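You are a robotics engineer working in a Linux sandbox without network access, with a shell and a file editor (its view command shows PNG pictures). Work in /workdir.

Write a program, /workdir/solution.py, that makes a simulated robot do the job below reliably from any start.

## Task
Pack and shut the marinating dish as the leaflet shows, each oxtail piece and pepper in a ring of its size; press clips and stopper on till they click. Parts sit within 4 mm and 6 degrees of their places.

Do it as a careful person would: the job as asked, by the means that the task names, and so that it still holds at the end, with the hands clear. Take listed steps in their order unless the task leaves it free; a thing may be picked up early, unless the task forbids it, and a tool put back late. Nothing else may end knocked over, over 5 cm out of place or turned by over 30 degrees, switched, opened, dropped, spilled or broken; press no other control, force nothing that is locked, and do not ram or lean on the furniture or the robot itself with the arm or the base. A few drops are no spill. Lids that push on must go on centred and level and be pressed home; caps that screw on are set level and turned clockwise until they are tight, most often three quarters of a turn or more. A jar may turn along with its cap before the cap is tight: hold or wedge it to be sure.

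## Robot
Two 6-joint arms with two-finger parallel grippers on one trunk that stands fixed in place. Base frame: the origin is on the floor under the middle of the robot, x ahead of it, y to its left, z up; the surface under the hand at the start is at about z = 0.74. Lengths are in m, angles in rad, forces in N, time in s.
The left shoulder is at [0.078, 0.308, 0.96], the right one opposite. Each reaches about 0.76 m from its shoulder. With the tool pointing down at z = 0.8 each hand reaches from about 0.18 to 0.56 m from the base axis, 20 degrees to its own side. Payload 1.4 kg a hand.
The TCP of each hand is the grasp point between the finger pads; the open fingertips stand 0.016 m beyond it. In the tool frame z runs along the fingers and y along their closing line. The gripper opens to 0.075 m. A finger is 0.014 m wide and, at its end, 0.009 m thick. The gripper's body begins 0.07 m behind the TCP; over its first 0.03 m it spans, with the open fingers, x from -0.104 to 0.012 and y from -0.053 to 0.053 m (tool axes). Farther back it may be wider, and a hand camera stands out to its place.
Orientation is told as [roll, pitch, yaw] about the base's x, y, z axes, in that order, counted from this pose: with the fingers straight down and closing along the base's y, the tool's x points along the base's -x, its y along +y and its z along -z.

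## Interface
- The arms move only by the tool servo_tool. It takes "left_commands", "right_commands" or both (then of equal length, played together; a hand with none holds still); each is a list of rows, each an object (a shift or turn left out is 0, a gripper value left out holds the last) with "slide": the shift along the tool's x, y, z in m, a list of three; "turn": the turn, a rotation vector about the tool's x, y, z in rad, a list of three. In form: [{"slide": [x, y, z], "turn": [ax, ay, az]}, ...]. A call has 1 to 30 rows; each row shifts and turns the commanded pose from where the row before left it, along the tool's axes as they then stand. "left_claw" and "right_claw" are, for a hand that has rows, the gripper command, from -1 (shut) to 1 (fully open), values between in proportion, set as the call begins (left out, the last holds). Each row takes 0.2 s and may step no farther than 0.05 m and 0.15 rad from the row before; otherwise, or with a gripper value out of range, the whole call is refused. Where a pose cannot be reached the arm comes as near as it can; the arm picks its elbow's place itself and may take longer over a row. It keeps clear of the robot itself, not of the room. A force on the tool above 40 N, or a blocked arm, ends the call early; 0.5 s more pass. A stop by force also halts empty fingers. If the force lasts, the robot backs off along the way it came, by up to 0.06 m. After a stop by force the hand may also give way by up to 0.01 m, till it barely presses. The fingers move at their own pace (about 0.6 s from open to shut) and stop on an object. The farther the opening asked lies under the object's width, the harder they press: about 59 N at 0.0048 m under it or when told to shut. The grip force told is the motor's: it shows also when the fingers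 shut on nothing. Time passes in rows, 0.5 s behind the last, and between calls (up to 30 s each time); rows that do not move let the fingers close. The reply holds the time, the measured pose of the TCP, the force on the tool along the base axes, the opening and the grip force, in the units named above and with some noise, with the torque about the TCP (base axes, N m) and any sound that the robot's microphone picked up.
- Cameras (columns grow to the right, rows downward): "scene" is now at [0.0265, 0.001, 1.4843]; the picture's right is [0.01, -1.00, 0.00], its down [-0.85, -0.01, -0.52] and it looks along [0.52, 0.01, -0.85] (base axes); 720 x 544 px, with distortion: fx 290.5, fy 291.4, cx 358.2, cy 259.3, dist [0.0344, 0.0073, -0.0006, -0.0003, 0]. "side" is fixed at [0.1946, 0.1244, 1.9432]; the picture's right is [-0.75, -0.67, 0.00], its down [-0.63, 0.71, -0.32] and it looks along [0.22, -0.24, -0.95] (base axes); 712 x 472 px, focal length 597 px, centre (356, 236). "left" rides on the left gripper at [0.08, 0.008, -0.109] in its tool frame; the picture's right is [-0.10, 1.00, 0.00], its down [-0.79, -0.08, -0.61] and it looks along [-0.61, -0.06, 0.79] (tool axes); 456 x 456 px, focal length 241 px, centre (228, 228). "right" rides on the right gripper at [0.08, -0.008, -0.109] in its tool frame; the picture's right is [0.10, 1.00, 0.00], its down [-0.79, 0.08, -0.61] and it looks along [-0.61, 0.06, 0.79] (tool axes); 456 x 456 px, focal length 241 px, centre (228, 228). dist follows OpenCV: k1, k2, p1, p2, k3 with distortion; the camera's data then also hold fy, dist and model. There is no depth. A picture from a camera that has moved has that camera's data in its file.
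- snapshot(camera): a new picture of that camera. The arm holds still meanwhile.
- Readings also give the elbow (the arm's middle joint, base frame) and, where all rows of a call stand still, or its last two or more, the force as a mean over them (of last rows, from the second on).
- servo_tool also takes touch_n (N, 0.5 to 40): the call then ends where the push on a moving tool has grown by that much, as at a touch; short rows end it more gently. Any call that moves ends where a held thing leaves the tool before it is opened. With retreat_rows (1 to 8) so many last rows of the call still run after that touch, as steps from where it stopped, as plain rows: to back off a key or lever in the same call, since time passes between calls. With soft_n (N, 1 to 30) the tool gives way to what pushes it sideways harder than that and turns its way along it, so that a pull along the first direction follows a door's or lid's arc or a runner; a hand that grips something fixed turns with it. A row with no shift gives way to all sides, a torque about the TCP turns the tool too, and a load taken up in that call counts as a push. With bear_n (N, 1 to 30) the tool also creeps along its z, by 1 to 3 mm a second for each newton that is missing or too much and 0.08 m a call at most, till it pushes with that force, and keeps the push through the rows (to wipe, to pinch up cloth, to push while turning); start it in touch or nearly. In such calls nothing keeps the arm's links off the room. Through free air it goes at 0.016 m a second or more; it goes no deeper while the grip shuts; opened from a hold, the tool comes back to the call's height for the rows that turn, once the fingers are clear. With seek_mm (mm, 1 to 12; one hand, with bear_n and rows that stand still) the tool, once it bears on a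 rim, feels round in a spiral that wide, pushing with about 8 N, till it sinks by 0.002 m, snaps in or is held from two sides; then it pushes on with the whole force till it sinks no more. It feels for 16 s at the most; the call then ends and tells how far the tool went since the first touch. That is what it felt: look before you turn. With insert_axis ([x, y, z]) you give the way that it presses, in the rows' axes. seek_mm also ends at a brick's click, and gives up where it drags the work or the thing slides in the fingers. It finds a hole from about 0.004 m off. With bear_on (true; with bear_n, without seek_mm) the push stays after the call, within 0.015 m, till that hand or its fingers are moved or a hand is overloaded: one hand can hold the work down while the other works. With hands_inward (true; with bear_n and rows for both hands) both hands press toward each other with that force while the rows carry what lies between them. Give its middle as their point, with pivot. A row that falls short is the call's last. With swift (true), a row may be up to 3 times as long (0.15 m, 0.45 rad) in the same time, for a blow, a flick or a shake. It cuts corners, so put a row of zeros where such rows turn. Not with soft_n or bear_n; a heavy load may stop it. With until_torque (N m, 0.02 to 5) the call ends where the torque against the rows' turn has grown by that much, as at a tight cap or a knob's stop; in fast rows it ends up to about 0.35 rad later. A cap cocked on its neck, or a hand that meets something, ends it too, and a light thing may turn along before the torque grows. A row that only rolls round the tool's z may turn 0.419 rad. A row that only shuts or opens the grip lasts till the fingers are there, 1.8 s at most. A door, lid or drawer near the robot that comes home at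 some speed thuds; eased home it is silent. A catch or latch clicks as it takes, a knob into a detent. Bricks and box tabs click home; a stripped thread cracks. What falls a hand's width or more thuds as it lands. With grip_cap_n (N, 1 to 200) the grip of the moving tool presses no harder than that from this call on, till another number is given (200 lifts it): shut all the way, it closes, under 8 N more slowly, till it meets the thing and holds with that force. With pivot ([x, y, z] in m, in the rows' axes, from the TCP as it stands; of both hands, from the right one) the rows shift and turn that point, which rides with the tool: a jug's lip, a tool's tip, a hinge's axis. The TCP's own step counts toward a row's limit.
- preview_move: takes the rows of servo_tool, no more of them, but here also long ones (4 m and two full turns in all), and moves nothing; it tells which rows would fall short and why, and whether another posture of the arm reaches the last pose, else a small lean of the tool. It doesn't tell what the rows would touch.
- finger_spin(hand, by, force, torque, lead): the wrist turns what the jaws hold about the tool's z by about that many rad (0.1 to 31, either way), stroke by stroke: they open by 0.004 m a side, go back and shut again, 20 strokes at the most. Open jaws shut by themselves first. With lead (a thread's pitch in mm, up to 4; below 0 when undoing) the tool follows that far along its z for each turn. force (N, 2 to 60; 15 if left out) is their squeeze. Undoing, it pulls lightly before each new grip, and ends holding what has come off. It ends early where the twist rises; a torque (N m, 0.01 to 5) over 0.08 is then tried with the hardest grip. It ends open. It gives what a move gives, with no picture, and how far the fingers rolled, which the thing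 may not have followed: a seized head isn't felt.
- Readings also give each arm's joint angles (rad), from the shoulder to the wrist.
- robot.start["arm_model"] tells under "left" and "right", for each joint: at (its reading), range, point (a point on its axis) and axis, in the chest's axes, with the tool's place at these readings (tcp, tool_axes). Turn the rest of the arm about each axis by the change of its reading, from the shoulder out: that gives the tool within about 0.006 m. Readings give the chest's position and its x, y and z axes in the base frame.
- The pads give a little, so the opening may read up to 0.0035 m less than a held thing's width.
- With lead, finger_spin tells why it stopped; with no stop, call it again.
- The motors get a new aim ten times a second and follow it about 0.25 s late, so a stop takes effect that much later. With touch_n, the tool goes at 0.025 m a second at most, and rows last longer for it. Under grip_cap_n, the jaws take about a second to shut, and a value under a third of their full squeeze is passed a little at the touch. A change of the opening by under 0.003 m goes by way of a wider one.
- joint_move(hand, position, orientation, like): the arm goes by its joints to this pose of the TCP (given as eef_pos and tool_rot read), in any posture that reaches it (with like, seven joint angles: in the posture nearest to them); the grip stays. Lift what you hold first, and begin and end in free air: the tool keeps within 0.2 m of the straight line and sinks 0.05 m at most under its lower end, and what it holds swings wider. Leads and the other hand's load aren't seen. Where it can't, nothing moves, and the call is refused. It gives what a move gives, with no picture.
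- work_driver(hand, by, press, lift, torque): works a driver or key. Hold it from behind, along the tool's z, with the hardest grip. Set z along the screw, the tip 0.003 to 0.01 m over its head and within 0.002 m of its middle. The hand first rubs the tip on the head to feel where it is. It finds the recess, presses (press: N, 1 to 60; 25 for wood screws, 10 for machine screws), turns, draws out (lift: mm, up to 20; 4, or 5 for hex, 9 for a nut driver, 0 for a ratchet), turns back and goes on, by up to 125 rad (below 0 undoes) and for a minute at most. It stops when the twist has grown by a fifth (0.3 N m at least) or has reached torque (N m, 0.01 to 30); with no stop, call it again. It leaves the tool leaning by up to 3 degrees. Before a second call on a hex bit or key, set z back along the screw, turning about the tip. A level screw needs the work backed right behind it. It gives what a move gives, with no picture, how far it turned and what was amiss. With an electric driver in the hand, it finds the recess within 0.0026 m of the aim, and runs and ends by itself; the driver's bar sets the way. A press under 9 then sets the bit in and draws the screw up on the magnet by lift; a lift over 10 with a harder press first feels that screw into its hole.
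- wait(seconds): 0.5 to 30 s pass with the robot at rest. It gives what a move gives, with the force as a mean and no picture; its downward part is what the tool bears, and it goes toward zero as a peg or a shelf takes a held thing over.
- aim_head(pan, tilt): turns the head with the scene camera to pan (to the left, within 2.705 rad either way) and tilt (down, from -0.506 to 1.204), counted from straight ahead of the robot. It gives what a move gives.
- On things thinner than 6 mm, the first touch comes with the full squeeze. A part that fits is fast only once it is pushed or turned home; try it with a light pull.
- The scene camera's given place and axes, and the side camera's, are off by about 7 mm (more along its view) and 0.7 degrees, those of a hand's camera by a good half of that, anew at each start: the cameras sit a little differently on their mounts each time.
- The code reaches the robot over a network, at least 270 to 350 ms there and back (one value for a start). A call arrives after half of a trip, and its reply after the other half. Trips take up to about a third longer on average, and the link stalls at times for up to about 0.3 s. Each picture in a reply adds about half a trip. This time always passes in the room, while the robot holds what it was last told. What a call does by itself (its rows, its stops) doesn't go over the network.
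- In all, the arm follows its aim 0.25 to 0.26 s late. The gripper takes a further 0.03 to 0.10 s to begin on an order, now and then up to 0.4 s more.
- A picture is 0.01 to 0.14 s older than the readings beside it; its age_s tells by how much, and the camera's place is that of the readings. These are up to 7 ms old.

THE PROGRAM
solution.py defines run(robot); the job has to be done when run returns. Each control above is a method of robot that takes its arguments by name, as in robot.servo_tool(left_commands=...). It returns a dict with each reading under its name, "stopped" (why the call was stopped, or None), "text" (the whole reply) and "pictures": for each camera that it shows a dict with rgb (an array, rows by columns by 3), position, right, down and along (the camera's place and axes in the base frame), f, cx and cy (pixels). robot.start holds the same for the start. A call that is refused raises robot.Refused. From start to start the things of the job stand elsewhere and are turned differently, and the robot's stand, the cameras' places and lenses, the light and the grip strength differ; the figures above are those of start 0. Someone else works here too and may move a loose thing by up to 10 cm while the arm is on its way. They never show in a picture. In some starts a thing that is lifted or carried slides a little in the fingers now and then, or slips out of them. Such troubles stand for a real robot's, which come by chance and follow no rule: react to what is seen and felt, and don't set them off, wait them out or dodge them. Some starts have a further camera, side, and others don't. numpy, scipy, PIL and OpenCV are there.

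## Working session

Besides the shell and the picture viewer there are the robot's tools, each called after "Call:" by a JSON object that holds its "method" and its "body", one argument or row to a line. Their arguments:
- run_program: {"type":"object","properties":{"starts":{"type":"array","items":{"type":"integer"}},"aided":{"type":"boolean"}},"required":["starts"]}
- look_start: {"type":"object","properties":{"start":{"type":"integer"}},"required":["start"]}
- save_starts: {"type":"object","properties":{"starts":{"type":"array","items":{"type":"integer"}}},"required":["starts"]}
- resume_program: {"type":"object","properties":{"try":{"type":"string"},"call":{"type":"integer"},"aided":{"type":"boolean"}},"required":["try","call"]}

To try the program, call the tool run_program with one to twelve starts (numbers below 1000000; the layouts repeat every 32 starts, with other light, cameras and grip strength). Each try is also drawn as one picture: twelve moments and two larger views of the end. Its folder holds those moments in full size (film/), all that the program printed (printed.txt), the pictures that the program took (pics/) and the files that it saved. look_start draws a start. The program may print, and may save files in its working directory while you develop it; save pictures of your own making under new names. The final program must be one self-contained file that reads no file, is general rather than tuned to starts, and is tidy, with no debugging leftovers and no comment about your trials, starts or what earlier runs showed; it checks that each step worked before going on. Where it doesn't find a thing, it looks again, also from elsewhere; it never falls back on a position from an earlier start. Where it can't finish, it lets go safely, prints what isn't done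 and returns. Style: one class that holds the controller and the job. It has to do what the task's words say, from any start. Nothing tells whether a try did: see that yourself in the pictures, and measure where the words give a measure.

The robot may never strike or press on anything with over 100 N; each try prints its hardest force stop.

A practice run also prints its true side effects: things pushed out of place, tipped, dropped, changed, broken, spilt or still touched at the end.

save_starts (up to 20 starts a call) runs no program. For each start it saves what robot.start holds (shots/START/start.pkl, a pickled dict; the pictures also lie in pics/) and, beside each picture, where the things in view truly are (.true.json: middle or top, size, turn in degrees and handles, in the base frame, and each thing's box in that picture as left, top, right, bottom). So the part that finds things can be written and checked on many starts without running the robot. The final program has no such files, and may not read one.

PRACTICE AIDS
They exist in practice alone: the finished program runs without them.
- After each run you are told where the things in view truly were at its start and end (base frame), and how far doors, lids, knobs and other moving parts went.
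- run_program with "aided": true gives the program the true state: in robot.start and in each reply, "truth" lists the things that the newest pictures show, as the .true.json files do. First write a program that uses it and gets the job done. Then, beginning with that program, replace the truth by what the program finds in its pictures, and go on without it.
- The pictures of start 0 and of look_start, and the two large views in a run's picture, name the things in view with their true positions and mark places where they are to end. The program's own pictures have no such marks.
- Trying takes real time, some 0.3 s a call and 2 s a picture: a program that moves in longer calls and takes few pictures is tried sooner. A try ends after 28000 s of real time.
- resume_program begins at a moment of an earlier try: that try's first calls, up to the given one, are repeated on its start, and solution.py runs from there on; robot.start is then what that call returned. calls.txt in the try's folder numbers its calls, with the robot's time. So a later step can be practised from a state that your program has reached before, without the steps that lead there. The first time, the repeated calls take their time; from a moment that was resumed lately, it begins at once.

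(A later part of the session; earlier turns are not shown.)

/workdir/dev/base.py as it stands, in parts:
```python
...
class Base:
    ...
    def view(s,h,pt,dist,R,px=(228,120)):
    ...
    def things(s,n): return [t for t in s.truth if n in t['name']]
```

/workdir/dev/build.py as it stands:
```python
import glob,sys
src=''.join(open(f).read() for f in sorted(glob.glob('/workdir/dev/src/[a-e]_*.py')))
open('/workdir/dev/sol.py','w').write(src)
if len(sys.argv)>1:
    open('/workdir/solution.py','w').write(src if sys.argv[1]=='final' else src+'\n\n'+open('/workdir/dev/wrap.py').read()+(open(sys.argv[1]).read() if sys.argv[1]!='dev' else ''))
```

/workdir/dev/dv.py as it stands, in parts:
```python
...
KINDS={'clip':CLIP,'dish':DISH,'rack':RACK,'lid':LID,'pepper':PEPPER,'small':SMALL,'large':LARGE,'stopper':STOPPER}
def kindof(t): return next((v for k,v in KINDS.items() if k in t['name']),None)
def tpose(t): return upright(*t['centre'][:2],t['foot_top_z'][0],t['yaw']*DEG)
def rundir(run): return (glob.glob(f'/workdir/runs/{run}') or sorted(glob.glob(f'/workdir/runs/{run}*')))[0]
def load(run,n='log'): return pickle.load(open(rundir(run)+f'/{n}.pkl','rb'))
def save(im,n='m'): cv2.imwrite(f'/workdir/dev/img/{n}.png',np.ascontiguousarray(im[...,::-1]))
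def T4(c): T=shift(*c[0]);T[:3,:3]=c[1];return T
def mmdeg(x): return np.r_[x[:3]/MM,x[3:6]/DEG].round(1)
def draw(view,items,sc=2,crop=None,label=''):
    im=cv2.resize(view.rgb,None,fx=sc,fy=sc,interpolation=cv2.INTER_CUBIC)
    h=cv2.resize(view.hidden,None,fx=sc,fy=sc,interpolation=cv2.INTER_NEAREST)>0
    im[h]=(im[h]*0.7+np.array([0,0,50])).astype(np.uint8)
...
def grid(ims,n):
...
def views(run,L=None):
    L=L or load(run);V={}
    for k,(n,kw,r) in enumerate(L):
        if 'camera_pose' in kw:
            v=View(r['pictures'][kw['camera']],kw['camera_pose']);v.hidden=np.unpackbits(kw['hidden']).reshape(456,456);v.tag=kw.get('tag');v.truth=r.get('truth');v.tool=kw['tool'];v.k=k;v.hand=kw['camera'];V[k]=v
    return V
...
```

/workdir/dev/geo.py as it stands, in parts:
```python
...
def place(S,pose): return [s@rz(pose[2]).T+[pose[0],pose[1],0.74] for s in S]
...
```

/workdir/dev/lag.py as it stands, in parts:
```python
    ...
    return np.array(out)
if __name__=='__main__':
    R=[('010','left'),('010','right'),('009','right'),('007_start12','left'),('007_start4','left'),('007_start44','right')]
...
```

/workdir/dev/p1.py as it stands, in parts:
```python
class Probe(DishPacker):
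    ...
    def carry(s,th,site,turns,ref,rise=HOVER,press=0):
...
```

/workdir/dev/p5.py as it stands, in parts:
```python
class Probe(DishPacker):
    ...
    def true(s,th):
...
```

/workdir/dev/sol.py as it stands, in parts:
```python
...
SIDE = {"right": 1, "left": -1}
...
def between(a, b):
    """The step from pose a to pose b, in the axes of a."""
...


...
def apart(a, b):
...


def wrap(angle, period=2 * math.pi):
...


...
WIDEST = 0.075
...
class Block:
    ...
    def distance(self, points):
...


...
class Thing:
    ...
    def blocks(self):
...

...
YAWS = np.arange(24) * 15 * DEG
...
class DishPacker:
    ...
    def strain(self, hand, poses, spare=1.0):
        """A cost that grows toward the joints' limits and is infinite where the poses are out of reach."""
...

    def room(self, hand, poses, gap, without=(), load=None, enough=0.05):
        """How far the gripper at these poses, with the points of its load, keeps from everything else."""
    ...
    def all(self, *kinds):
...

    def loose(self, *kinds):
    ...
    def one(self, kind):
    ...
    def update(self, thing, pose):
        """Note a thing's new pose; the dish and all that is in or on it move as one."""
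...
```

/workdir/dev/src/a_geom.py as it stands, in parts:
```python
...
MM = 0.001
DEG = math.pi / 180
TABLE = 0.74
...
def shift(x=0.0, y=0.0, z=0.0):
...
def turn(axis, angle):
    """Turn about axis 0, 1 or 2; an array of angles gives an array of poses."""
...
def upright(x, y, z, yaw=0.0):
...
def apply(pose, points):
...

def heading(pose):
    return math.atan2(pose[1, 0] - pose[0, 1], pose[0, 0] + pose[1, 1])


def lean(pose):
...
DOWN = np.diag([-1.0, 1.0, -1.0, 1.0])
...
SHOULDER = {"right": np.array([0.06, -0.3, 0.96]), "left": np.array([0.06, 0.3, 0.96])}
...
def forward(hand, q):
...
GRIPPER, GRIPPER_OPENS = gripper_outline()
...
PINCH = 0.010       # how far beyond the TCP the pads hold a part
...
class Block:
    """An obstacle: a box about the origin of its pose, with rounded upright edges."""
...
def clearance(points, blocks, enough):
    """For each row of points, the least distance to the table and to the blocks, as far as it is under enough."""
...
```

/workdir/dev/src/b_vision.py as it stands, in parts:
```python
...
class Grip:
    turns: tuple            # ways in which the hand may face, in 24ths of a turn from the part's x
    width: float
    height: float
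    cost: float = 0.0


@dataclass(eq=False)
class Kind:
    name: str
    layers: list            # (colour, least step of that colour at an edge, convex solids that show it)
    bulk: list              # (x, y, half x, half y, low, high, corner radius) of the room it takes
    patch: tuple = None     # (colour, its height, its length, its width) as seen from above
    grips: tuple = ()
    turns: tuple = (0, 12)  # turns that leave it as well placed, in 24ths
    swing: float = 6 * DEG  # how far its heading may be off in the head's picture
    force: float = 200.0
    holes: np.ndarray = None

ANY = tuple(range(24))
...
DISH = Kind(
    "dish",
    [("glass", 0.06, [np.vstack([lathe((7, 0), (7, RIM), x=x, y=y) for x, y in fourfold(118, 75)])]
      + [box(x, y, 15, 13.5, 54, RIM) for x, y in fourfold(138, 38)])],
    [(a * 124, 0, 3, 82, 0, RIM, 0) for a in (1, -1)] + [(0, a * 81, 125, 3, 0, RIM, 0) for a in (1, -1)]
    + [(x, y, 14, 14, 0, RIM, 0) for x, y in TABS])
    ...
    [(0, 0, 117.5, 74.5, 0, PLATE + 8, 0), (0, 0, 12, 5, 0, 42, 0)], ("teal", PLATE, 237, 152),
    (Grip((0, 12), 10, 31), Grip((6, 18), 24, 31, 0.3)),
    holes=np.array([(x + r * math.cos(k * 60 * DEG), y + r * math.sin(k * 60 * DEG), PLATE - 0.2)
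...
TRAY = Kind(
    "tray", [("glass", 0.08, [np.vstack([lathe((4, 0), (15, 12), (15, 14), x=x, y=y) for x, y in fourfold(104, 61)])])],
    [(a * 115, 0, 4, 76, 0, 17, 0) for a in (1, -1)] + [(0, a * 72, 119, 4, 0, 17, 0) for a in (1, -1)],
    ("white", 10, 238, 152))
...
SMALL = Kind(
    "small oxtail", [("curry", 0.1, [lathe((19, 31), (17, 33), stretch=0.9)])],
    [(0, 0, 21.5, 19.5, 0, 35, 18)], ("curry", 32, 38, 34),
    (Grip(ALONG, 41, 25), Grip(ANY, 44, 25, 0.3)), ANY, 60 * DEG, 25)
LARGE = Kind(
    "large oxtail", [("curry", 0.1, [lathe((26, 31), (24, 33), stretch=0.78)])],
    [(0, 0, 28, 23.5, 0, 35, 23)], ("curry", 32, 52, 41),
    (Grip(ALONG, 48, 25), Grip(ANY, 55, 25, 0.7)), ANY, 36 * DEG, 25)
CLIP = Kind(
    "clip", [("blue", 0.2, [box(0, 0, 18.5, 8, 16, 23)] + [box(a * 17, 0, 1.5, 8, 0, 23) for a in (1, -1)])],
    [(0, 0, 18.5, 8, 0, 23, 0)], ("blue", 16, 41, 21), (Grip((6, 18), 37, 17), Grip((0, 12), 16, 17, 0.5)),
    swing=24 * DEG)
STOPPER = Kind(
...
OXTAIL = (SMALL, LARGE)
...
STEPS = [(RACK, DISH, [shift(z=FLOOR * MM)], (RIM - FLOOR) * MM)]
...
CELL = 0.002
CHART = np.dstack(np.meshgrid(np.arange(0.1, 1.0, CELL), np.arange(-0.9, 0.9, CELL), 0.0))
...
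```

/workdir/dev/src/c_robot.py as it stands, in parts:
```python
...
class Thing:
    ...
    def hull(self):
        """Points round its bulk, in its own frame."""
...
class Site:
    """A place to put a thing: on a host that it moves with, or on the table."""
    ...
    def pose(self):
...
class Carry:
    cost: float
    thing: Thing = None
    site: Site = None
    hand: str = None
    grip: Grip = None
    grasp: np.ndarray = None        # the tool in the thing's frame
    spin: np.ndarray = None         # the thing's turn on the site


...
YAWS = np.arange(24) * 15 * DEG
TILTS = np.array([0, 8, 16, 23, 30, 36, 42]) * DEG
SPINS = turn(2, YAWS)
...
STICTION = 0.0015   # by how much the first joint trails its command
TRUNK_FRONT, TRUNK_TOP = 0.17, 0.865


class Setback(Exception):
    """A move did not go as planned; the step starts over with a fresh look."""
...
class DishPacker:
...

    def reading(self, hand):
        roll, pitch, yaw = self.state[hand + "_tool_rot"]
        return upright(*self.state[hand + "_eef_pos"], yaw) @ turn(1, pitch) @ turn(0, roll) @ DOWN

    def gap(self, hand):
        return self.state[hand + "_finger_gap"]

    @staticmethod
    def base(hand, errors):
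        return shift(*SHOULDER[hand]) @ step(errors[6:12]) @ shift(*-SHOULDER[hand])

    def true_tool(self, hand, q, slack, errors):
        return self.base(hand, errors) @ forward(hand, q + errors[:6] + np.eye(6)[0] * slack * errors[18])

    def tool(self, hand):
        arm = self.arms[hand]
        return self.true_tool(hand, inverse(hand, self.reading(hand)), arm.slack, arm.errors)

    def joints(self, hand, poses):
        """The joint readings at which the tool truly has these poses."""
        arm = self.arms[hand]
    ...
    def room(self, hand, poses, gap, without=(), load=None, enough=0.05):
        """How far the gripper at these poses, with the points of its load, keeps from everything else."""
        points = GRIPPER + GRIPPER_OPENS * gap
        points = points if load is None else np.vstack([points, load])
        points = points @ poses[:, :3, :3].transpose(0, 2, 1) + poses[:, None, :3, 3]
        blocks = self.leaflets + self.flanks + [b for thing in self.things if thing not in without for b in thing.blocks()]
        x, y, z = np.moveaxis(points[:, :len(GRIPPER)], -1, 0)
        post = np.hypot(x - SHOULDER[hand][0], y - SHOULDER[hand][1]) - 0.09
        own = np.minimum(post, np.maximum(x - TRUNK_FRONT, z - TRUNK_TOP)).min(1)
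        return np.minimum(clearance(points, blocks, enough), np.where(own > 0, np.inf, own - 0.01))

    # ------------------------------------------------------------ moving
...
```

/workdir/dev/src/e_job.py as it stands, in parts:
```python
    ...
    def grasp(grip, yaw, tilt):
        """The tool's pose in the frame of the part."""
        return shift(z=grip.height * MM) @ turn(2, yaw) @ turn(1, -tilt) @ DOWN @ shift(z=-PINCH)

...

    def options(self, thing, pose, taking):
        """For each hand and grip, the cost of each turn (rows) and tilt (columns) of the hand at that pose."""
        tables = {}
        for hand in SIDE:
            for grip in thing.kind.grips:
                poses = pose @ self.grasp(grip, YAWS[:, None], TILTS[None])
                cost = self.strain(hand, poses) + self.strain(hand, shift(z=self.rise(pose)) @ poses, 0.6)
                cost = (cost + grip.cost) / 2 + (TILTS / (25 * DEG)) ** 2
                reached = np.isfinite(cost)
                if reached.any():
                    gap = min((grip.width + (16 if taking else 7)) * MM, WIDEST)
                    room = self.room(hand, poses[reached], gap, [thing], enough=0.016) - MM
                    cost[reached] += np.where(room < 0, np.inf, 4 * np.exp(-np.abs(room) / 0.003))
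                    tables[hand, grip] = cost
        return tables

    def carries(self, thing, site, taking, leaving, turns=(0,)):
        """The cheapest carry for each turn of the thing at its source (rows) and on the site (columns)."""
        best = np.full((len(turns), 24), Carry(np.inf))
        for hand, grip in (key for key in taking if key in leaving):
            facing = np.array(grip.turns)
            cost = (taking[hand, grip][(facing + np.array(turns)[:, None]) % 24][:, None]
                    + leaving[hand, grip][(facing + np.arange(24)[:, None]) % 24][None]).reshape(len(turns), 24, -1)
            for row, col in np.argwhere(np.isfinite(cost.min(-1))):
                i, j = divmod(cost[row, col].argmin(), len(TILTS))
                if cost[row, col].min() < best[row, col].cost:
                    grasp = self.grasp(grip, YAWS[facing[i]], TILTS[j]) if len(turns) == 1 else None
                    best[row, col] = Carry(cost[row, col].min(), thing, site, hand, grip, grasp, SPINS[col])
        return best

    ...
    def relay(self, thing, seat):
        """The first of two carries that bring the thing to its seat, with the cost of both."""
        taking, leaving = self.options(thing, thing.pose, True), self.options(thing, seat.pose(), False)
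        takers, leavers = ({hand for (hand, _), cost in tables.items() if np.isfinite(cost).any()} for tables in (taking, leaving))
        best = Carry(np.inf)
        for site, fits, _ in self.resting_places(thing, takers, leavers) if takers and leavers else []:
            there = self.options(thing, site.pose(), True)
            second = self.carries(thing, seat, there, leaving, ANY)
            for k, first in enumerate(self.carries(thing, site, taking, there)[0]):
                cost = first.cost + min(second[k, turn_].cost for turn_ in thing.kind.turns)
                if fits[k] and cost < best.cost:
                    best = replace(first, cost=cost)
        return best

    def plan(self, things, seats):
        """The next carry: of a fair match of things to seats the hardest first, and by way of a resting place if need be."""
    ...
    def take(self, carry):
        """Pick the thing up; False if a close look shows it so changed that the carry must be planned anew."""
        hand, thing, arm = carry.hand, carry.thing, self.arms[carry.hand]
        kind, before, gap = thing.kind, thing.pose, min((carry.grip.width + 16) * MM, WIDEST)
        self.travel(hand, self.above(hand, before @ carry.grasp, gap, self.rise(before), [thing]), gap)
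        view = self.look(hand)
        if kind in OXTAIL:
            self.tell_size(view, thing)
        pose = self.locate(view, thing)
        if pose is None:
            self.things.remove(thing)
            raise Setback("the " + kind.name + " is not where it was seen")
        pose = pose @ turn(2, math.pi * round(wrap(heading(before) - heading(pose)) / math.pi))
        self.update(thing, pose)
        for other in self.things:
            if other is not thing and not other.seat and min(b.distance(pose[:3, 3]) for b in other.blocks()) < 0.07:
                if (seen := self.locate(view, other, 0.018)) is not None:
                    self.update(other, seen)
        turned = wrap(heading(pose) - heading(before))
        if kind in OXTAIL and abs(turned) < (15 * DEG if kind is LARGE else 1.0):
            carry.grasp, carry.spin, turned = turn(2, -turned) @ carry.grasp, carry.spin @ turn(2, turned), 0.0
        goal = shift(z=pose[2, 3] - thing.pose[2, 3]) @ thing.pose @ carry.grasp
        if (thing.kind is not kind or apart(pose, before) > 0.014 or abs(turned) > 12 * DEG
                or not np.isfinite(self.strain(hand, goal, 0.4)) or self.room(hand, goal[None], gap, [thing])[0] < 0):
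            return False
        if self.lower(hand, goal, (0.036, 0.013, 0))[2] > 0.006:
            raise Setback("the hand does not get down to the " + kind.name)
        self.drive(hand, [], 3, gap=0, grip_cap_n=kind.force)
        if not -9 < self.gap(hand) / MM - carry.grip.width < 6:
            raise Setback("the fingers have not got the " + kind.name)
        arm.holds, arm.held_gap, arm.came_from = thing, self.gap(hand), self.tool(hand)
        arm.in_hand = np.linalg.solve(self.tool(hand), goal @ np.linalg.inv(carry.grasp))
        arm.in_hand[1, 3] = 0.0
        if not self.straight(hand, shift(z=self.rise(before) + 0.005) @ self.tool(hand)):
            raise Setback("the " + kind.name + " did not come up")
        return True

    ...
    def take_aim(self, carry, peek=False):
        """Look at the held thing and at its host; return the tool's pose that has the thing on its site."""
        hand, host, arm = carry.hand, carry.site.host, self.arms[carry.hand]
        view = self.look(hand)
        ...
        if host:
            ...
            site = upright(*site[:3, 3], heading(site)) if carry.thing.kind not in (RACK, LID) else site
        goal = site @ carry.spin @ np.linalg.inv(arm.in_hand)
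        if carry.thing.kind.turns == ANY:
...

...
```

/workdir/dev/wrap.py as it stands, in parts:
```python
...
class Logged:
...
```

```bash
cd /workdir/dev; python - <<'E'
p='src/b_vision.py';s=open(p).read()
s=s.replace('''    height: float
    cost: float = 0.0
''','''    height: float
    cost: float = 0.0
    spare: float = 16       # how much wider the jaws are as they come down
    skew: float = 0.0       # a turn and a roll of the hand that the part follows as the jaws shut
    roll: float = 0.0
    plain: "Grip" = None    # for a makeshift, the grip that it ends in


def with_makeshifts(grips, skews=(), rolls=()):
    """These grips, and askew ones that serve to bring a part out of a tight or far place."""
    return grips + tuple(
        replace(grip, cost=grip.cost + 1 + (abs(skew) + 1.3 * abs(roll)) / 6, spare=10 + 0.45 * abs(skew) + 0.15 * abs(roll),
                skew=skew * DEG, roll=roll * DEG, plain=grip)
        for grip in grips for skew in (0, *skews) for roll in (0, *rolls))
''')
s=s.replace("(Grip((0, 12), 10, 31), Grip((6, 18), 24, 31, 0.3)),","with_makeshifts((Grip((0, 12), 10, 31), Grip((6, 18), 24, 31, 0.3)), (-30, -15, 15, 30)),")
s=s.replace('''("blue", 16, 41, 21), (Grip((6, 18), 37, 17), Grip((0, 12), 16, 17, 0.5)),
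    swing=24 * DEG)''','''("blue", 16, 41, 21),
    with_makeshifts((Grip((6, 18), 37, 17), Grip((0, 12), 16, 17, 0.5)), (-28, -14, 14, 28), (-12, 12)), swing=24 * DEG)''')
open(p,'w').write(s)
p='src/c_robot.py';s=open(p).read()
s=s.replace("TILTS = np.array([0, 8, 16, 23, 30, 36, 42]) * DEG","TILTS = np.array([-30, -22, -15, -8, 0, 8, 16, 23, 30, 36, 42, 48, 54]) * DEG")
s=s.replace('''        points = GRIPPER + GRIPPER_OPENS * gap
        points = points if load is None else np.vstack([points, load])
        points = points @ poses[:, :3, :3].transpose(0, 2, 1) + poses[:, None, :3, 3]
''','''        own = GRIPPER + GRIPPER_OPENS * gap
        points = spread_over(poses, own if load is None else np.vstack([own, load]))
''')
s=s.replace('''        x, y, z = np.moveaxis(points[:, :len(GRIPPER)], -1, 0)
        post = np.hypot(x - SHOULDER[hand][0], y - SHOULDER[hand][1]) - 0.09
        own = np.minimum(post, np.maximum(x - TRUNK_FRONT, z - TRUNK_TOP)).min(1)
        return np.minimum(clearance(points, blocks, enough), np.where(own > 0, np.inf, own - 0.01))
''','''        least = clearance(points, blocks, enough)
        near = poses[:, 0, 3] < 0.36
        if near.any():
            x, y, z = np.moveaxis(spread_over(forward(hand, self.joints(hand, poses[near]).T), own), -1, 0)
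            post = np.hypot(x - SHOULDER[hand][0], y - SHOULDER[hand][1]) - 0.08
            trunk = np.minimum(post, np.maximum.reduce([x - 0.168, z - 0.862, np.abs(y) - 0.445])).min(1)
            least[near] = np.minimum(least[near], np.where(trunk > 0, np.inf, trunk - 0.01))
        return least
''')
s=s.replace("TRUNK_FRONT, TRUNK_TOP = 0.17, 0.865\n","")
open(p,'w').write(s)
p='src/a_geom.py';s=open(p).read()
s=s.replace('''def heading(pose):''','''def spread_over(poses, points):
    return points @ poses[:, :3, :3].transpose(0, 2, 1) + poses[:, None, :3, 3]


def heading(pose):''')
open(p,'w').write(s)
p='src/e_job.py';s=open(p).read()
s=s.replace("turn(2, yaw) @ turn(1, -tilt) @ DOWN @ shift(z=-PINCH)","turn(2, yaw + grip.skew) @ turn(0, grip.roll) @ turn(1, -tilt) @ DOWN @ shift(z=-PINCH)")
s=s.replace("def options(self, thing, pose, taking):","def options(self, thing, pose, taking, makeshifts=False):")
s=s.replace("            for grip in thing.kind.grips:\n","            for grip in (grip for grip in thing.kind.grips if makeshifts or not grip.plain):\n")
s=s.replace('''                cost = (cost + grip.cost) / 2 + (TILTS / (25 * DEG)) ** 2
''','''                cost = cost / 2 + taking * grip.cost + (TILTS / (25 * DEG)) ** 2
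                cost[~np.isin(ANY, grip.turns if grip.plain else ANY)] = np.inf
''')
s=s.replace("(grip.width + (16 if taking else 7)) * MM","(grip.width + (grip.spare if taking else 7)) * MM")
s=s.replace("for hand, grip in (key for key in taking if key in leaving):","for hand, grip in (key for key in taking if (key[0], key[1].plain or key[1]) in leaving):")
s=s.replace("+ leaving[hand, grip][(facing","+ leaving[hand, grip.plain or grip][(facing")
s=s.replace("taking, leaving = self.options(thing, thing.pose, True), self.options(thing, seat.pose(), False)","taking, leaving = self.options(thing, thing.pose, True, True), self.options(thing, seat.pose(), False)")
open(p,'w').write(s)
E
python build.py
cat > feas2.py <<'E'
# offline: plan the whole job on the 32 layouts, from the true places
from dv import *
def tp(t):
    P=tpose(t);return P@turn(2,math.pi/2) if kindof(t) in (CLIP,LARGE,SMALL) else P
class R:
    def __init__(s,st): s.start=st
class V:
    def __init__(s,P): s.P=P
    def chart(s,c,h):
        if c=='white': return np.zeros(CHART.shape[:2],np.uint8)
        f=(CHART[...,0]>max(.17,s.P.one(DISH).pose[0,3]-.17))&(CHART[...,0]<s.P.one(DISH).pose[0,3]+.25)&(CHART[...,1]>-.6)&(CHART[...,1]<.45)
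        f=f.astype(np.uint8)
        for t in s.P.things: cv2.fillConvexPoly(f,cv2.convexHull(np.rint((apply(t.pose,t.hull())[:,:2]-CHART[0,0,:2])/CELL).astype(np.int32)),0)
        return f
    def pixels(s,p): return p
    def on_level(s,p,h): return p
class P(DishPacker):
    def survey(s): return V(s)
for n in map(int,sys.argv[1:]):
    st=pickle.load(open(f'/workdir/shots/{n}/start.pkl','rb'));T={}
    for f in glob.glob(f'/workdir/shots/{n}/pics/*.true.json'):
        j=json.load(open(f));j=j if isinstance(j,list) else j.get('things',j)
        for t in j: T[t['name'],tuple(t['centre'])]=t
    s=P(R(st));t0=time.time();s.things=[Thing(kindof(t),tp(t)) for t in T.values() if kindof(t)]
    on=[t for t in s.all(*OXTAIL) if t.pose[2,3]>.742]
    if on: s.things.append(Thing(TRAY,upright(*np.mean([t.pose[:2,3] for t in on],0),TABLE-.012,math.pi/2)))
    D=s.one(DISH).pose
    s.leaflets=[Block(shift(D[0,3]+.25,D[1,3],TABLE)@turn(1,31*DEG)@shift(0.05,0,0.15),np.array([0.05,0.21,0.15]))]
    print(n,end=' ')
    for kind,host,offs,depth in STEPS:
        print('|',end='')
        for it in range(10):
            filled=[t.seat.offset for t in s.all(kind) if t.seat]
            seats=[Site(s.one(host),o,depth,True) for o in offs if not any(o is f for f in filled)]
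            if not seats or not s.loose(kind): break
            try: c=s.plan(s.loose(kind),seats)
            except Setback:
                print('FAIL',kind.name,[t.pose[:2,3].round(2).tolist() for t in s.loose(kind)],end=' ')
                for t,q in zip(s.loose(kind),seats): t.seat=q;t.pose=q.pose()
                break
            print(f"{c.hand[0]}{'' if c.site.final else '>'}{'*%.0f,%.0f:'%(c.grip.skew/DEG,c.grip.roll/DEG) if c.grip.plain else ''}{c.cost:.0f}/{lean(c.grasp@DOWN)/DEG:.0f}",end=' ')
            c.thing.pose=c.site.pose()@c.spin
            if c.site.final: c.thing.seat=c.site
    print('%.0fs'%(time.time()-t0))
E
(timeout 560 python -u feas2.py $(seq 0 15) > f1.txt 2>&1 &  timeout 560 python -u feas2.py $(seq 16 31) > f2.txt 2>&1; wait); cat f1.txt f2.txt
```

```text
0 |l>5/36 r0/0 |r3/15 r3/16 |r2/16 l>3/0 r3/23 |r6/23 r6/23 r2/8 l6/36 |r0/0 |r>9/42 r1/0 r>*-28,0:18/54 r1/0 r>4/8 r1/0 l11/54 |r>5/23 r2/0 18s
1 |l5/36 |r2/0 r2/0 |r3/23 l10/42 |l6/23 r5/0 r6/30 r2/8 |r0/0 |r5/30 r4/30 r1/8 r>3/0 r1/0 |r4/8 10s
2 |l2/23 |r3/8 r1/0 |r4/23 r2/16 |r5/0 r3/0 l3/0 l2/8 |r0/0 |r3/15 r1/8 r1/0 FAIL clip [[0.24, -0.13]] |r3/0 10s
3 |l6/42 |r4/16 r1/0 |r3/23 l2/23 |l5/0 l3/8 l>3/16 r2/8 l>5/8 r4/0 |r0/0 |r4/30 r>*-14,12:11/20 r1/0 r>9/30 r4/30 r>7/36 r1/0 |r>8/30 r3/0 15s
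4 |l>5/36 r0/0 |r2/8 r2/0 |r5/36 r2/16 |r6/23 r5/0 r3/0 r3/8 |r1/8 |r2/0 r1/0 r1/0 r>3/0 r1/0 |r3/0 9s
5 |l1/8 |l1/0 FAIL pepper [[0.23, -0.04]] |r3/23 r2/16 |r4/8 l2/8 l2/8 l6/36 |r0/0 |r1/8 r1/0 r>4/16 r1/0 FAIL clip [[0.23, -0.19]] |r5/8 15s
6 |l>6/0 r6/42 |r4/23 r1/0 |r3/23 r2/16 |r5/0 r4/0 r3/8 r2/8 |r0/0 |r3/23 r1/8 FAIL clip [[0.23, -0.16], [0.25, -0.27]] |r3/0 12s
7 |l>5/36 r0/0 |r1/0 r>6/36 r1/0 |r3/23 r2/16 |r5/23 r3/8 l6/36 r6/36 |r3/30 |r5/30 r2/8 r2/16 FAIL clip [[0.67, -0.21]] |r3/0 10s
8 |l>4/30 r0/0 |r6/30 r4/23 |r4/23 r2/16 |r6/23 r2/8 l7/36 r6/30 |r5/36 |r6/36 r1/8 r1/0 r>3/8 r1/0 |r>9/42 r2/0 11s
9 |l1/8 |r6/30 l2/0 |l3/23 l2/16 |l3/0 r3/8 l2/8 l2/8 |r0/0 |r2/16 r1/8 l1/0 r>3/8 r1/0 |r3/0 10s
10 |l>14/54 r5/36 |r6/30 r1/0 |r2/16 r>7/0 r3/23 |r5/0 r3/8 r2/8 l>5/8 r4/0 |r0/0 |r4/8 r2/16 r1/8 r1/8 |r3/0 10s
11 |l1/8 |l3/16 r1/0 |l2/16 r>7/15 r3/23 |l6/23 r4/0 l2/8 l2/8 |r0/0 |r5/8 r3/23 r1/8 r1/0 |r3/0 10s
12 |r1/16 |r2/0 r1/0 |r4/30 r3/8 |r5/0 r3/0 r2/8 l>4/0 r4/0 |r0/0 |r6/15 r1/0 r1/0 FAIL clip [[0.17, -0.15]] |r2/0 11s
13 |l4/36 |r1/0 r1/0 |r2/16 l>5/0 r5/8 |r4/0 r2/8 r2/8 r>10/36 r4/0 |r0/0 |r3/23 r1/8 r1/0 FAIL clip [[0.24, -0.12]] |r3/0 11s
14 |l>4/30 r0/0 |r2/0 r1/0 |r3/23 r2/16 |r5/23 r5/0 l4/0 r2/8 |r0/0 |r2/0 r1/8 r1/8 r1/0 |r3/0 9s
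15 |l>4/30 r0/8 |r6/30 r>6/36 r1/0 |l4/30 r4/23 |l6/23 r2/8 r6/36 r6/30 |r0/0 |l4/0 r1/8 r>7/23 r1/0 r>*0,12:10/12 r3/23 |r>4/16 r3/0 12s
16 |l1/0 |r1/0 r1/0 |l3/23 r2/16 |l5/8 r4/0 l2/8 l2/8 |r0/0 |r2/0 r1/8 r1/0 r>10/42 r1/8 |r2/0 12s
17 |l>5/30 r0/0 |r6/30 r4/23 |r3/23 r2/16 |r6/23 l6/23 r3/8 r7/36 |r0/0 |r2/8 r>5/23 r1/0 r>6/23 r1/8 r>*-14,0:7/15 r2/16 |r>9/42 r2/0 16s
18 |l>4/30 r0/0 |r4/23 r2/8 |r3/23 l6/30 |r6/23 l6/23 r5/0 r3/8 |r0/0 |r3/0 r2/16 r1/8 r1/8 |r4/8 9s
19 |l2/16 |r1/0 r1/0 |r3/23 r3/8 |r6/30 l3/0 l2/8 r2/8 |r0/0 |r3/23 r1/8 r1/8 r1/8 |r>6/30 r2/0 10s
20 |l1/16 |l4/23 r1/0 |l3/23 l2/16 |l5/8 r4/0 l2/8 l2/8 |r0/0 |r4/16 r2/8 r1/0 r>*-14,0:8/23 r1/0 |r3/0 11s
21 |l0/8 |l2/0 r1/0 |l3/16 l3/8 |r3/0 l2/8 l2/8 l2/8 |r0/0 |r3/23 r1/8 r1/0 r1/0 |r3/0 10s
22 |l>7/42 r0/0 |r4/23 r>5/30 r1/0 |r4/30 r2/16 |r6/23 r4/0 l6/36 l>5/8 r4/0 |r0/0 |r5/16 r3/23 r1/0 r>*-14,0:11/30 r1/8 |r2/0 12s
23 |l2/23 |l3/16 r>5/30 r1/0 |l4/23 l2/16 |l2/8 l2/8 r2/8 l6/36 |r0/0 |r2/16 r1/0 r>6/30 r1/0 r>5/23 r2/8 |r4/8 13s
24 |l2/23 |r1/0 r1/0 |r3/23 l2/16 |r3/0 l6/23 l2/8 l2/8 |r0/0 |r5/30 l2/0 r1/0 FAIL clip [[0.22, 0.01]] |r3/0 10s
25 |l3/30 |r4/23 r1/0 |r2/16 FAIL small oxtail [[0.23, -0.11]] |r5/8 r3/0 r>10/36 r4/0 l6/30 |r0/0 |r2/16 r2/16 r1/8 r1/0 |r3/0 10s
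26 |l2/23 |l4/23 r1/0 |r4/23 r2/16 |r6/23 l4/0 r3/8 l2/8 |r0/0 |r3/23 r2/16 r1/0 FAIL clip [[0.24, -0.16]] |r3/0 9s
27 |l>4/30 r0/0 |r2/0 r2/0 |r3/23 r2/16 |l6/23 r5/23 r5/0 r2/8 |r0/0 |r6/36 r5/8 l2/8 r>3/8 r1/0 |r3/0 10s
28 |l>10/30 l>5/36 r0/0 |r3/8 r2/0 |r3/23 r2/16 |r3/0 r2/8 r>13/48 r4/0 r9/42 |r0/0 |r2/16 r1/8 r1/8 r>5/23 r1/0 |r3/0 13s
29 |l1/8 |r5/23 r1/0 |r3/23 l2/16 |l3/8 l2/8 l2/8 l6/36 |r0/0 |l2/8 r2/16 r>*0,12:6/12 r3/15 r1/0 |r3/0 11s
30 |l1/16 |l2/8 r1/0 |r4/23 r3/8 |r2/8 l2/8 l2/8 l>9/22 r6/36 |r0/0 |r3/23 r1/8 r1/0 r>9/23 r5/36 |r3/0 13s
31 |l>4/30 r0/0 |r4/23 r2/8 |r3/23 r2/16 |l6/23 r5/0 r2/8 r>13/48 r4/0 |r0/0 |r3/8 r2/16 r1/8 r>3/8 r1/8 |r3/0 11s
```

```bash
cd /workdir/dev; cat > t24.py <<'E'
exec(open('feas2.py').read().split('for n in map')[0])
def scene(n):
    st=pickle.load(open(f'/workdir/shots/{n}/start.pkl','rb'));T={}
    for f in glob.glob(f'/workdir/shots/{n}/pics/*.true.json'):
        j=json.load(open(f));j=j if isinstance(j,list) else j.get('things',j)
        for t in j: T[t['name'],tuple(t['centre'])]=t
    s=P(R(st));s.things=[Thing(kindof(t),tp(t)) for t in T.values() if kindof(t)];D=s.one(DISH).pose
    s.leaflets=[Block(shift(D[0,3]+.25,D[1,3],TABLE)@turn(1,31*DEG)@shift(0.05,0,0.15),np.array([0.05,0.21,0.15]))]
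    return s
if __name__=='__main__':
  for n,xy in [(2,(.24,-.13)),(5,(.23,-.04)),(5,(.23,-.19)),(6,(.23,-.16)),(6,(.25,-.27)),(7,(.67,-.21)),(12,(.17,-.15)),(13,(.24,-.12)),(24,(.22,.01)),(25,(.23,-.11)),(26,(.24,-.16))]:
    s=scene(n);t=min(s.things,key=lambda t:np.hypot(*(t.pose[:2,3]-xy)));D=s.one(DISH)
    s.things=[D,t]
    print(n,t.kind.name,t.pose[:2,3],round(wrap(heading(t.pose),math.pi)/DEG),'wall',round(min(b.distance(t.pose[:3,3]+(0,0,.01)) for b in D.blocks())/MM),'dish yaw',round(wrap(heading(D.pose),math.pi)/DEG))
    g=t.kind.grips;R_=[]
    for hand in SIDE:
      for g in [g for g in t.kind.grips if not g.plain]:
        for roll in (-24,-16,-8,0,8,16,24):
          for sk in ((-28,-14,0,14,28) if t.kind is CLIP else (0,)):
           for dh in (0,5):
            G=replace(g,roll=roll*DEG,skew=sk*DEG,height=g.height+dh)
            poses=(t.pose@s.grasp(G,YAWS[list(g.turns),None],TILTS[None])).reshape(-1,4,4)
            ok=np.isfinite(s.strain(hand,poses)+s.strain(hand,shift(z=.045)@poses,.6))
            if ok.any():
                r=s.room(hand,poses[ok],(g.width+10+.45*abs(sk)+.15*abs(roll))*MM,[t],enough=.02);i=np.flatnonzero(ok)[r.argmax()]
                R_.append((round(r.max()/MM,1),hand[0],g.width,roll,sk,dh,round(TILTS[i%13]/DEG)))
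    print('   ',*sorted(R_,reverse=True)[:4]);print('   ',*sorted([r for r in R_ if abs(r[3])<=16 and abs(r[4])<=14],reverse=True)[:3])
E
python t24.py
```

```text
2 clip [ 0.238 -0.129] -10 wall 33 dish yaw -90
    (np.float64(-1.7), 'l', 16, 24, 28, 5, 42) (np.float64(-1.9), 'r', 16, 0, 28, 5, -8) (np.float64(-1.9), 'l', 16, 0, 28, 5, -8) (np.float64(-2.0), 'r', 16, 0, -14, 5, -15)
    (np.float64(-2.0), 'r', 16, 0, -14, 5, -15) (np.float64(-2.0), 'r', 16, 0, -14, 0, -15) (np.float64(-2.1), 'l', 37, -16, 0, 5, 30)
5 pepper [ 0.228 -0.044] -82 wall 43 dish yaw -90
    (np.float64(3.5), 'r', 31, 0, 0, 5, 36) (np.float64(2.7), 'r', 31, 0, 0, 0, 36) (np.float64(1.5), 'l', 31, 0, 0, 5, 16) (np.float64(-0.2), 'l', 31, 0, 0, 0, 23)
    (np.float64(3.5), 'r', 31, 0, 0, 5, 36) (np.float64(2.7), 'r', 31, 0, 0, 0, 36) (np.float64(1.5), 'l', 31, 0, 0, 5, 16)
5 clip [ 0.229 -0.192] -48 wall 42 dish yaw -90
    (np.float64(-0.9), 'r', 16, 8, -28, 5, 0) (np.float64(-1.3), 'l', 37, 0, -14, 5, 48) (np.float64(-1.5), 'r', 16, 16, -14, 5, 42) (np.float64(-1.5), 'r', 16, 16, -14, 0, 42)
    (np.float64(-1.3), 'l', 37, 0, -14, 5, 48) (np.float64(-1.5), 'r', 16, 16, -14, 5, 42) (np.float64(-1.5), 'r', 16, 16, -14, 0, 42)
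6 clip [ 0.228 -0.164] -40 wall 43 dish yaw -90
    (np.float64(-0.2), 'r', 16, 24, -14, 5, 48) (np.float64(-1.1), 'l', 37, -8, 28, 5, 48) (np.float64(-1.1), 'l', 37, -8, 28, 0, 48) (np.float64(-1.3), 'r', 16, 16, 0, 5, -15)
    (np.float64(-1.3), 'r', 16, 16, 0, 5, -15) (np.float64(-1.3), 'r', 16, 16, 0, 0, -15) (np.float64(-1.4), 'l', 37, 0, -14, 5, 48)
6 clip [ 0.251 -0.273] -87 wall 20 dish yaw -90
    (np.float64(-1.3), 'l', 37, 24, 0, 5, 23) (np.float64(-2.1), 'r', 16, 16, 0, 5, 16) (np.float64(-2.2), 'r', 16, 16, 0, 0, 8) (np.float64(-2.3), 'r', 37, 16, 28, 0, 0)
    (np.float64(-2.1), 'r', 16, 16, 0, 5, 16) (np.float64(-2.2), 'r', 16, 16, 0, 0, 8) (np.float64(-2.3), 'r', 16, -16, 0, 5, -8)
7 clip [ 0.671 -0.213] 80 wall 186 dish yaw 88
    (np.float64(-13.1), 'r', 37, 16, 0, 5, 54) (np.float64(-13.7), 'r', 37, -8, 14, 5, 54) (np.float64(-14.1), 'r', 37, -24, 28, 5, 54) (np.float64(-15.4), 'r', 37, 0, 14, 5, 54)
    (np.float64(-13.1), 'r', 37, 16, 0, 5, 54) (np.float64(-13.7), 'r', 37, -8, 14, 5, 54) (np.float64(-15.4), 'r', 37, 0, 14, 5, 54)
12 clip [ 0.172 -0.146] 72 wall 49 dish yaw -90
    (np.float64(-12.2), 'r', 37, 24, 14, 5, -15) (np.float64(-12.3), 'r', 37, 8, 14, 5, -8) (np.float64(-12.3), 'r', 37, 8, 14, 0, -8) (np.float64(-12.4), 'r', 37, 16, 14, 5, -8)
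    (np.float64(-12.3), 'r', 37, 8, 14, 5, -8) (np.float64(-12.3), 'r', 37, 8, 14, 0, -8) (np.float64(-12.4), 'r', 37, 16, 14, 5, -8)
13 clip [ 0.237 -0.121] 75 wall 35 dish yaw 89
    (np.float64(3.5), 'r', 16, -8, 14, 5, 0) (np.float64(3.5), 'r', 16, -8, 14, 0, 0) (np.float64(3.5), 'l', 16, 8, 14, 5, 0) (np.float64(3.5), 'l', 16, 8, 14, 0, 0)
    (np.float64(3.5), 'r', 16, -8, 14, 5, 0) (np.float64(3.5), 'r', 16, -8, 14, 0, 0) (np.float64(3.5), 'l', 16, 8, 14, 5, 0)
24 clip [0.22  0.008] 68 wall 33 dish yaw -86
    (np.float64(-1.0), 'l', 16, -8, 28, 5, -22) (np.float64(-1.1), 'l', 16, 0, 28, 5, -30) (np.float64(-1.1), 'l', 16, 0, 28, 0, -30) (np.float64(-1.2), 'r', 16, 0, 28, 5, 54)
    (np.float64(-1.4), 'r', 16, 8, 14, 5, -22) (np.float64(-1.4), 'r', 16, 8, 14, 0, -22) (np.float64(-1.7), 'r', 16, 16, 14, 5, -22)
25 small oxtail [ 0.229 -0.113] 76 wall 42 dish yaw -90
    (np.float64(0.4), 'l', 41, -16, 0, 5, 0) (np.float64(0.2), 'l', 44, -8, 0, 5, 0) (np.float64(0.2), 'l', 44, -8, 0, 0, 0) (np.float64(-0.3), 'r', 44, 8, 0, 5, 30)
    (np.float64(0.4), 'l', 41, -16, 0, 5, 0) (np.float64(0.2), 'l', 44, -8, 0, 5, 0) (np.float64(0.2), 'l', 44, -8, 0, 0, 0)
26 clip [ 0.242 -0.158] 64 wall 29 dish yaw -90
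    (np.float64(-0.5), 'r', 16, 0, 28, 5, -15) (np.float64(-0.5), 'r', 16, 0, 28, 0, -15) (np.float64(-0.9), 'l', 16, 0, 28, 5, 48) (np.float64(-1.0), 'l', 16, 0, 28, 0, 42)
    (np.float64(-1.6), 'l', 16, 0, 14, 5, 48) (np.float64(-1.7), 'l', 16, -8, 14, 5, 54) (np.float64(-1.7), 'l', 16, -8, 14, 0, 54)
```

```bash
cd /workdir/dev; df -h /workdir | tail -1; python - <<'E'
p='src/e_job.py';s=open(p).read()
s=s.replace("min((carry.grip.width + 16) * MM, WIDEST)","min((carry.grip.width + carry.grip.spare) * MM, WIDEST)")
s=s.replace('''        arm.in_hand = np.linalg.solve(self.tool(hand), goal @ np.linalg.inv(carry.grasp))
''','''        askew = shift(z=carry.grip.height * MM)
        arm.in_hand = np.linalg.solve(self.tool(hand), goal @ np.linalg.inv(carry.ends_in))
''').replace('''        askew = shift(z=carry.grip.height * MM)
''','')
s=s.replace('''                    grasp = self.grasp(grip, YAWS[facing[i]], TILTS[j]) if len(turns) == 1 else None
                    best[row, col] = Carry(cost[row, col].min(), thing, site, hand, grip, grasp, SPINS[col])
''','''                    best[row, col] = Carry(cost[row, col].min(), thing, site, hand, grip, YAWS[facing[i]], TILTS[j], YAWS[col])
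''')
s=s.replace('''    @staticmethod
    def grasp(grip, yaw, tilt):
        """The tool's pose in the frame of the part."""
        return shift(z=grip.height * MM) @ turn(2, yaw + grip.skew) @ turn(0, grip.roll) @ turn(1, -tilt) @ DOWN @ shift(z=-PINCH)

''','')
s=s.replace("pose @ self.grasp(grip, YAWS[:, None], TILTS[None])","pose @ grip.tool(YAWS[:, None], TILTS[None])")
s=s.replace("carry.grasp, carry.spin, turned = turn(2, -turned) @ carry.grasp, carry.spin @ turn(2, turned), 0.0","carry.facing, carry.spin, turned = carry.facing - turned, carry.spin + turned, 0.0")
s=s.replace("carry.grasp","carry.grasp()").replace("np.linalg.inv(carry.ends_in)","np.linalg.inv(carry.grasp(shut=True))")
s=s.replace("@ carry.spin","@ turn(2, carry.spin)")
open(p,'w').write(s)
p='src/b_vision.py';s=open(p).read()
s=s.replace('''    plain: "Grip" = None    # for a makeshift, the grip that it ends in
''','''    plain: "Grip" = None    # for a makeshift, the grip that it ends in

    def tool(self, facing, tilt):
        """The tool's pose in the frame of the part."""
        return (shift(z=self.height * MM) @ turn(2, facing + self.skew) @ turn(0, self.roll) @ turn(1, -tilt)
                @ DOWN @ shift(z=-PINCH))
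''')
open(p,'w').write(s)
p='src/c_robot.py';s=open(p).read()
s=s.replace('''    grasp: np.ndarray = None        # the tool in the thing's frame
    spin: np.ndarray = None         # the thing's turn on the site
''','''    facing: float = 0.0             # the hand's turn on the thing
    tilt: float = 0.0               # its lean, fingers forward
    spin: float = 0.0               # the thing's turn on the site

    def grasp(self, shut=False):
        return (shut and self.grip.plain or self.grip).tool(self.facing, self.tilt)
''')
open(p,'w').write(s)
for p in ('feas.py','feas2.py'):
    s=open(p).read().replace("lean(c.grasp@DOWN)","c.tilt").replace("@c.spin","@turn(2,c.spin)");open(p,'w').write(s)
E
cat > pdev.py <<'E'
def tp(t):
    P=tpose(t);return P@turn(2,math.pi/2) if kindof(t) in (CLIP,LARGE,SMALL) else P
_fit=fit;_last=[None]
def fit(*a,**k):
    _last[0]=_fit(*a,**k);return _last[0]
def f1(x): return '['+' '.join('%.1f'%v for v in np.ravel(x))+']'
class Dev(DishPacker):
    def note(s,*a):
        s.f.write(f"{len(s.robot.log)-1} {s.state['time_s']:.0f}s "+' '.join(map(str,a))+'\n');s.f.flush()
    def true(s,kind,pose):
        c=[t for t in s.robot.truth or [] if kindof(t) is kind or (kind in OXTAIL and kindof(t) in OXTAIL)]
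        t=min(c,key=lambda t:apart(tp(t),pose)) if c else None
        return t if t and apart(tp(t),pose)<.08 else None
    def err(s,kind,pose):
        t=s.true(kind,pose)
        if not t: return ''
        return 'err'+f1(np.r_[(pose[:3,3]-tp(t)[:3,3])/MM,wrap(heading(pose)-heading(tp(t)),math.pi)/DEG])+(' WRONGSIZE' if kindof(t) is not kind else '')
    def rel(s,c):
        t=s.true(c.thing.kind,c.thing.pose);h=c.site.host and s.true(c.site.host.kind,c.site.host.pose)
        if not(t and h): return ''
        H=tp(h);H=H@turn(2,math.pi*round(wrap(heading(c.site.host.pose)-heading(H))/math.pi))
        e=between(H@c.site.offset@turn(2,c.spin),tp(t));y=wrap(heading(tp(t))-heading(H@c.site.offset@turn(2,c.spin)),math.pi)
        P=np.linalg.solve(H@c.site.offset@turn(2,c.spin),tp(t))
        return 'TRUE'+f1(np.r_[P[:3,3]/MM,y/DEG])+f" tilt {t['tilt']}"
    def call(s,name,**k):
        r=super().call(name,**k)
        if r.get('heard') or r.get('stopped') or 'out of reach' in r['text']: s.note('  !!',r.get('heard',''),r.get('stopped') or '',*[l[:200] for l in r['text'].split('\n') if 'reach' in l])
        return r
    def look(s,h):
        v=super().look(h);s.robot.log[-1][1].update(camera_pose=v.camera,tool=v.tool,hidden=np.packbits(v.hidden),tag='',items=[]);v.items=s.robot.log[-1][1]['items'];return v
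    def sg(s):
        g=_last[0];return f'sup {g.support:.2f} seen {g.seen:.2f} h{g.holes}'
    def locate(s,view,thing,*a,**k):
        p=super().locate(view,thing,*a,**k);q=_last[0].pose
        if hasattr(view,'items'): view.items.append((thing.kind.name,q))
        s.note('   locate',thing.kind.name,'NONE' if p is None else '',s.sg(),'moved',f1(mmdeg(between(thing.pose,q))),s.err(thing.kind,q));return p
    def check_hold(s,h,view):
        arm=s.arms[h];b=arm.in_hand.copy();super().check_hold(h,view);q=arm.holds.pose;view.items.append((arm.holds.kind.name,q))
        s.note('   hold',s.sg(),'gap %.1f'%(s.gap(h)/MM),'moved',f1(mmdeg(between(b,arm.in_hand))),s.err(arm.holds.kind,q))
    def calibrate(s,h):
        super().calibrate(h);s.note('calibrated',h,f1(s.arms[h].errors[:6]/DEG),f1(mmdeg(s.arms[h].errors[6:12])),f1(mmdeg(s.arms[h].errors[12:18])))
    def survey(s):
        v=super().survey();s.note('survey',len(s.things),' '.join(f'{t.kind.name[:4]}{s.err(t.kind,t.pose)[3:]}' for t in s.things if not t.seat and t.kind is not TRAY));return v
    def plan(s,*a):
        t=_tm.process_time();c=super().plan(*a);g=c.grip
        s.note('PLAN',c.thing.kind.name,f1(c.thing.pose[:3,3]/MM),c.hand,'seat' if c.site.final else 'REST',f1(c.site.pose()[:3,3]/MM),f'cost {c.cost:.1f} w{g.width} face {c.facing/DEG:.0f} tilt {c.tilt/DEG:.0f} spin {c.spin/DEG:.0f}',f'skew {g.skew/DEG:.0f} roll {g.roll/DEG:.0f}' if g.plain else '','cpu %.1f'%(_tm.process_time()-t));return c
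    def st(s,h): return f"F{f1(s.state[h+'_contact_force'])} lag{f1((s.arms[h].aim[:3,3]-s.reading(h)[:3,3])/MM)}"
    def lower(s,h,goal,heights):
        m=super().lower(h,goal,heights);s.note('  lower',f1(np.array(heights)/MM),'miss',f1(m/MM),s.st(h));return m
    def press(s,h,*a,**k):
        T=s.tool(h);r=super().press(h,*a,**k);s.note('  press',a,k,'went',f1((s.tool(h)-T)[:3,3]/MM),s.st(h));return r
    def take(s,c):
        r=super().take(c);s.note(' take',r,'gap %.1f'%(s.gap(c.hand)/MM));return r
    def take_aim(s,c,*a,**k):
        g=super().take_aim(c,*a,**k);s.note('  aim: tool off',f1(mmdeg(between(g,s.tool(c.hand)))),'world',f1((s.tool(c.hand)-g)[:3,3]/MM),s.rel(c));return g
    def sits(s,kind,miss):
        r=super().sits(kind,miss);s.note('  sits',r,f1(mmdeg(miss)));return r
    def confirm(s,c):
        try: super().confirm(c)
        finally: s.note(' CONFIRM',c.thing.kind.name,bool(c.thing.seat),s.rel(c))
_init=Setback.__init__
def run(robot):
    r=Logged(robot);s=Dev(r);s.f=open('notes.txt','w')
    def init(e,*a): _init(e,*a);s.note('SETBACK',*a)
    Setback.__init__=init
    try: s.run()
    finally:
        for n,k,x in r.log:
            for p in x.get('pictures',{}).values(): p['rgb']=cv2.imencode('.png',p['rgb'])[1]
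        r.save();s.note('END')
E
python - <<'E'
s=open('/workdir/dev/dv.py').read()
s=s.replace("def load(run,n='log'): return pickle.load(open(rundir(run)+f'/{n}.pkl','rb'))","""def load(run,n='log'):
    L=pickle.load(open(rundir(run)+f'/{n}.pkl','rb'))
    if n=='log':
        for _,_,x in L:
            for p in x.get('pictures',{}).values():
                if p['rgb'].ndim<3: p['rgb']=cv2.imdecode(p['rgb'],1)
    return L""").replace("v.tag=kw.get('tag');","v.tag=kw.get('tag');v.items=[(next(K for K in (*KINDS.values(),TRAY) if K.name==a),b) for a,b in kw.get('items',[])];")
open('/workdir/dev/dv.py','w').write(s)
E
cat > sv.py <<'E'
# sv.py RUN k1 k2 ... : show logged hand pictures with what was fitted
from dv import *
L=load(sys.argv[1]);V=views(sys.argv[1],L);ims=[]
for a in sys.argv[2:]:
    k=int(a)
    if k in V: ims.append(draw(V[k],V[k].items,2,label=k)[:600,60:852])
    else:
        k=max(i for i in range(k+1) if L[i][2].get('pictures'))
        ims.append(draw(V[k],V[k].items,2,label=k)[:600,60:852] if k in V else cv2.resize(list(L[k][2]['pictures'].values())[0]['rgb'][120:420,200:596],None,fx=2,fy=2,interpolation=cv2.INTER_CUBIC))
save(grid(ims,min(len(ims),2 if len(ims)<5 else 3)))
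E
python build.py pdev.py; python feas2.py 21
```

```text
/dev/vda        252G  2.4G   79G   3% /
21 |l0/8 |l2/0 r1/0 |l3/16 l3/8 |r3/0 l2/-8 l2/-8 l2/-8 |r0/0 |r3/23 r1/8 r1/0 r1/0 |r3/0 9s
```

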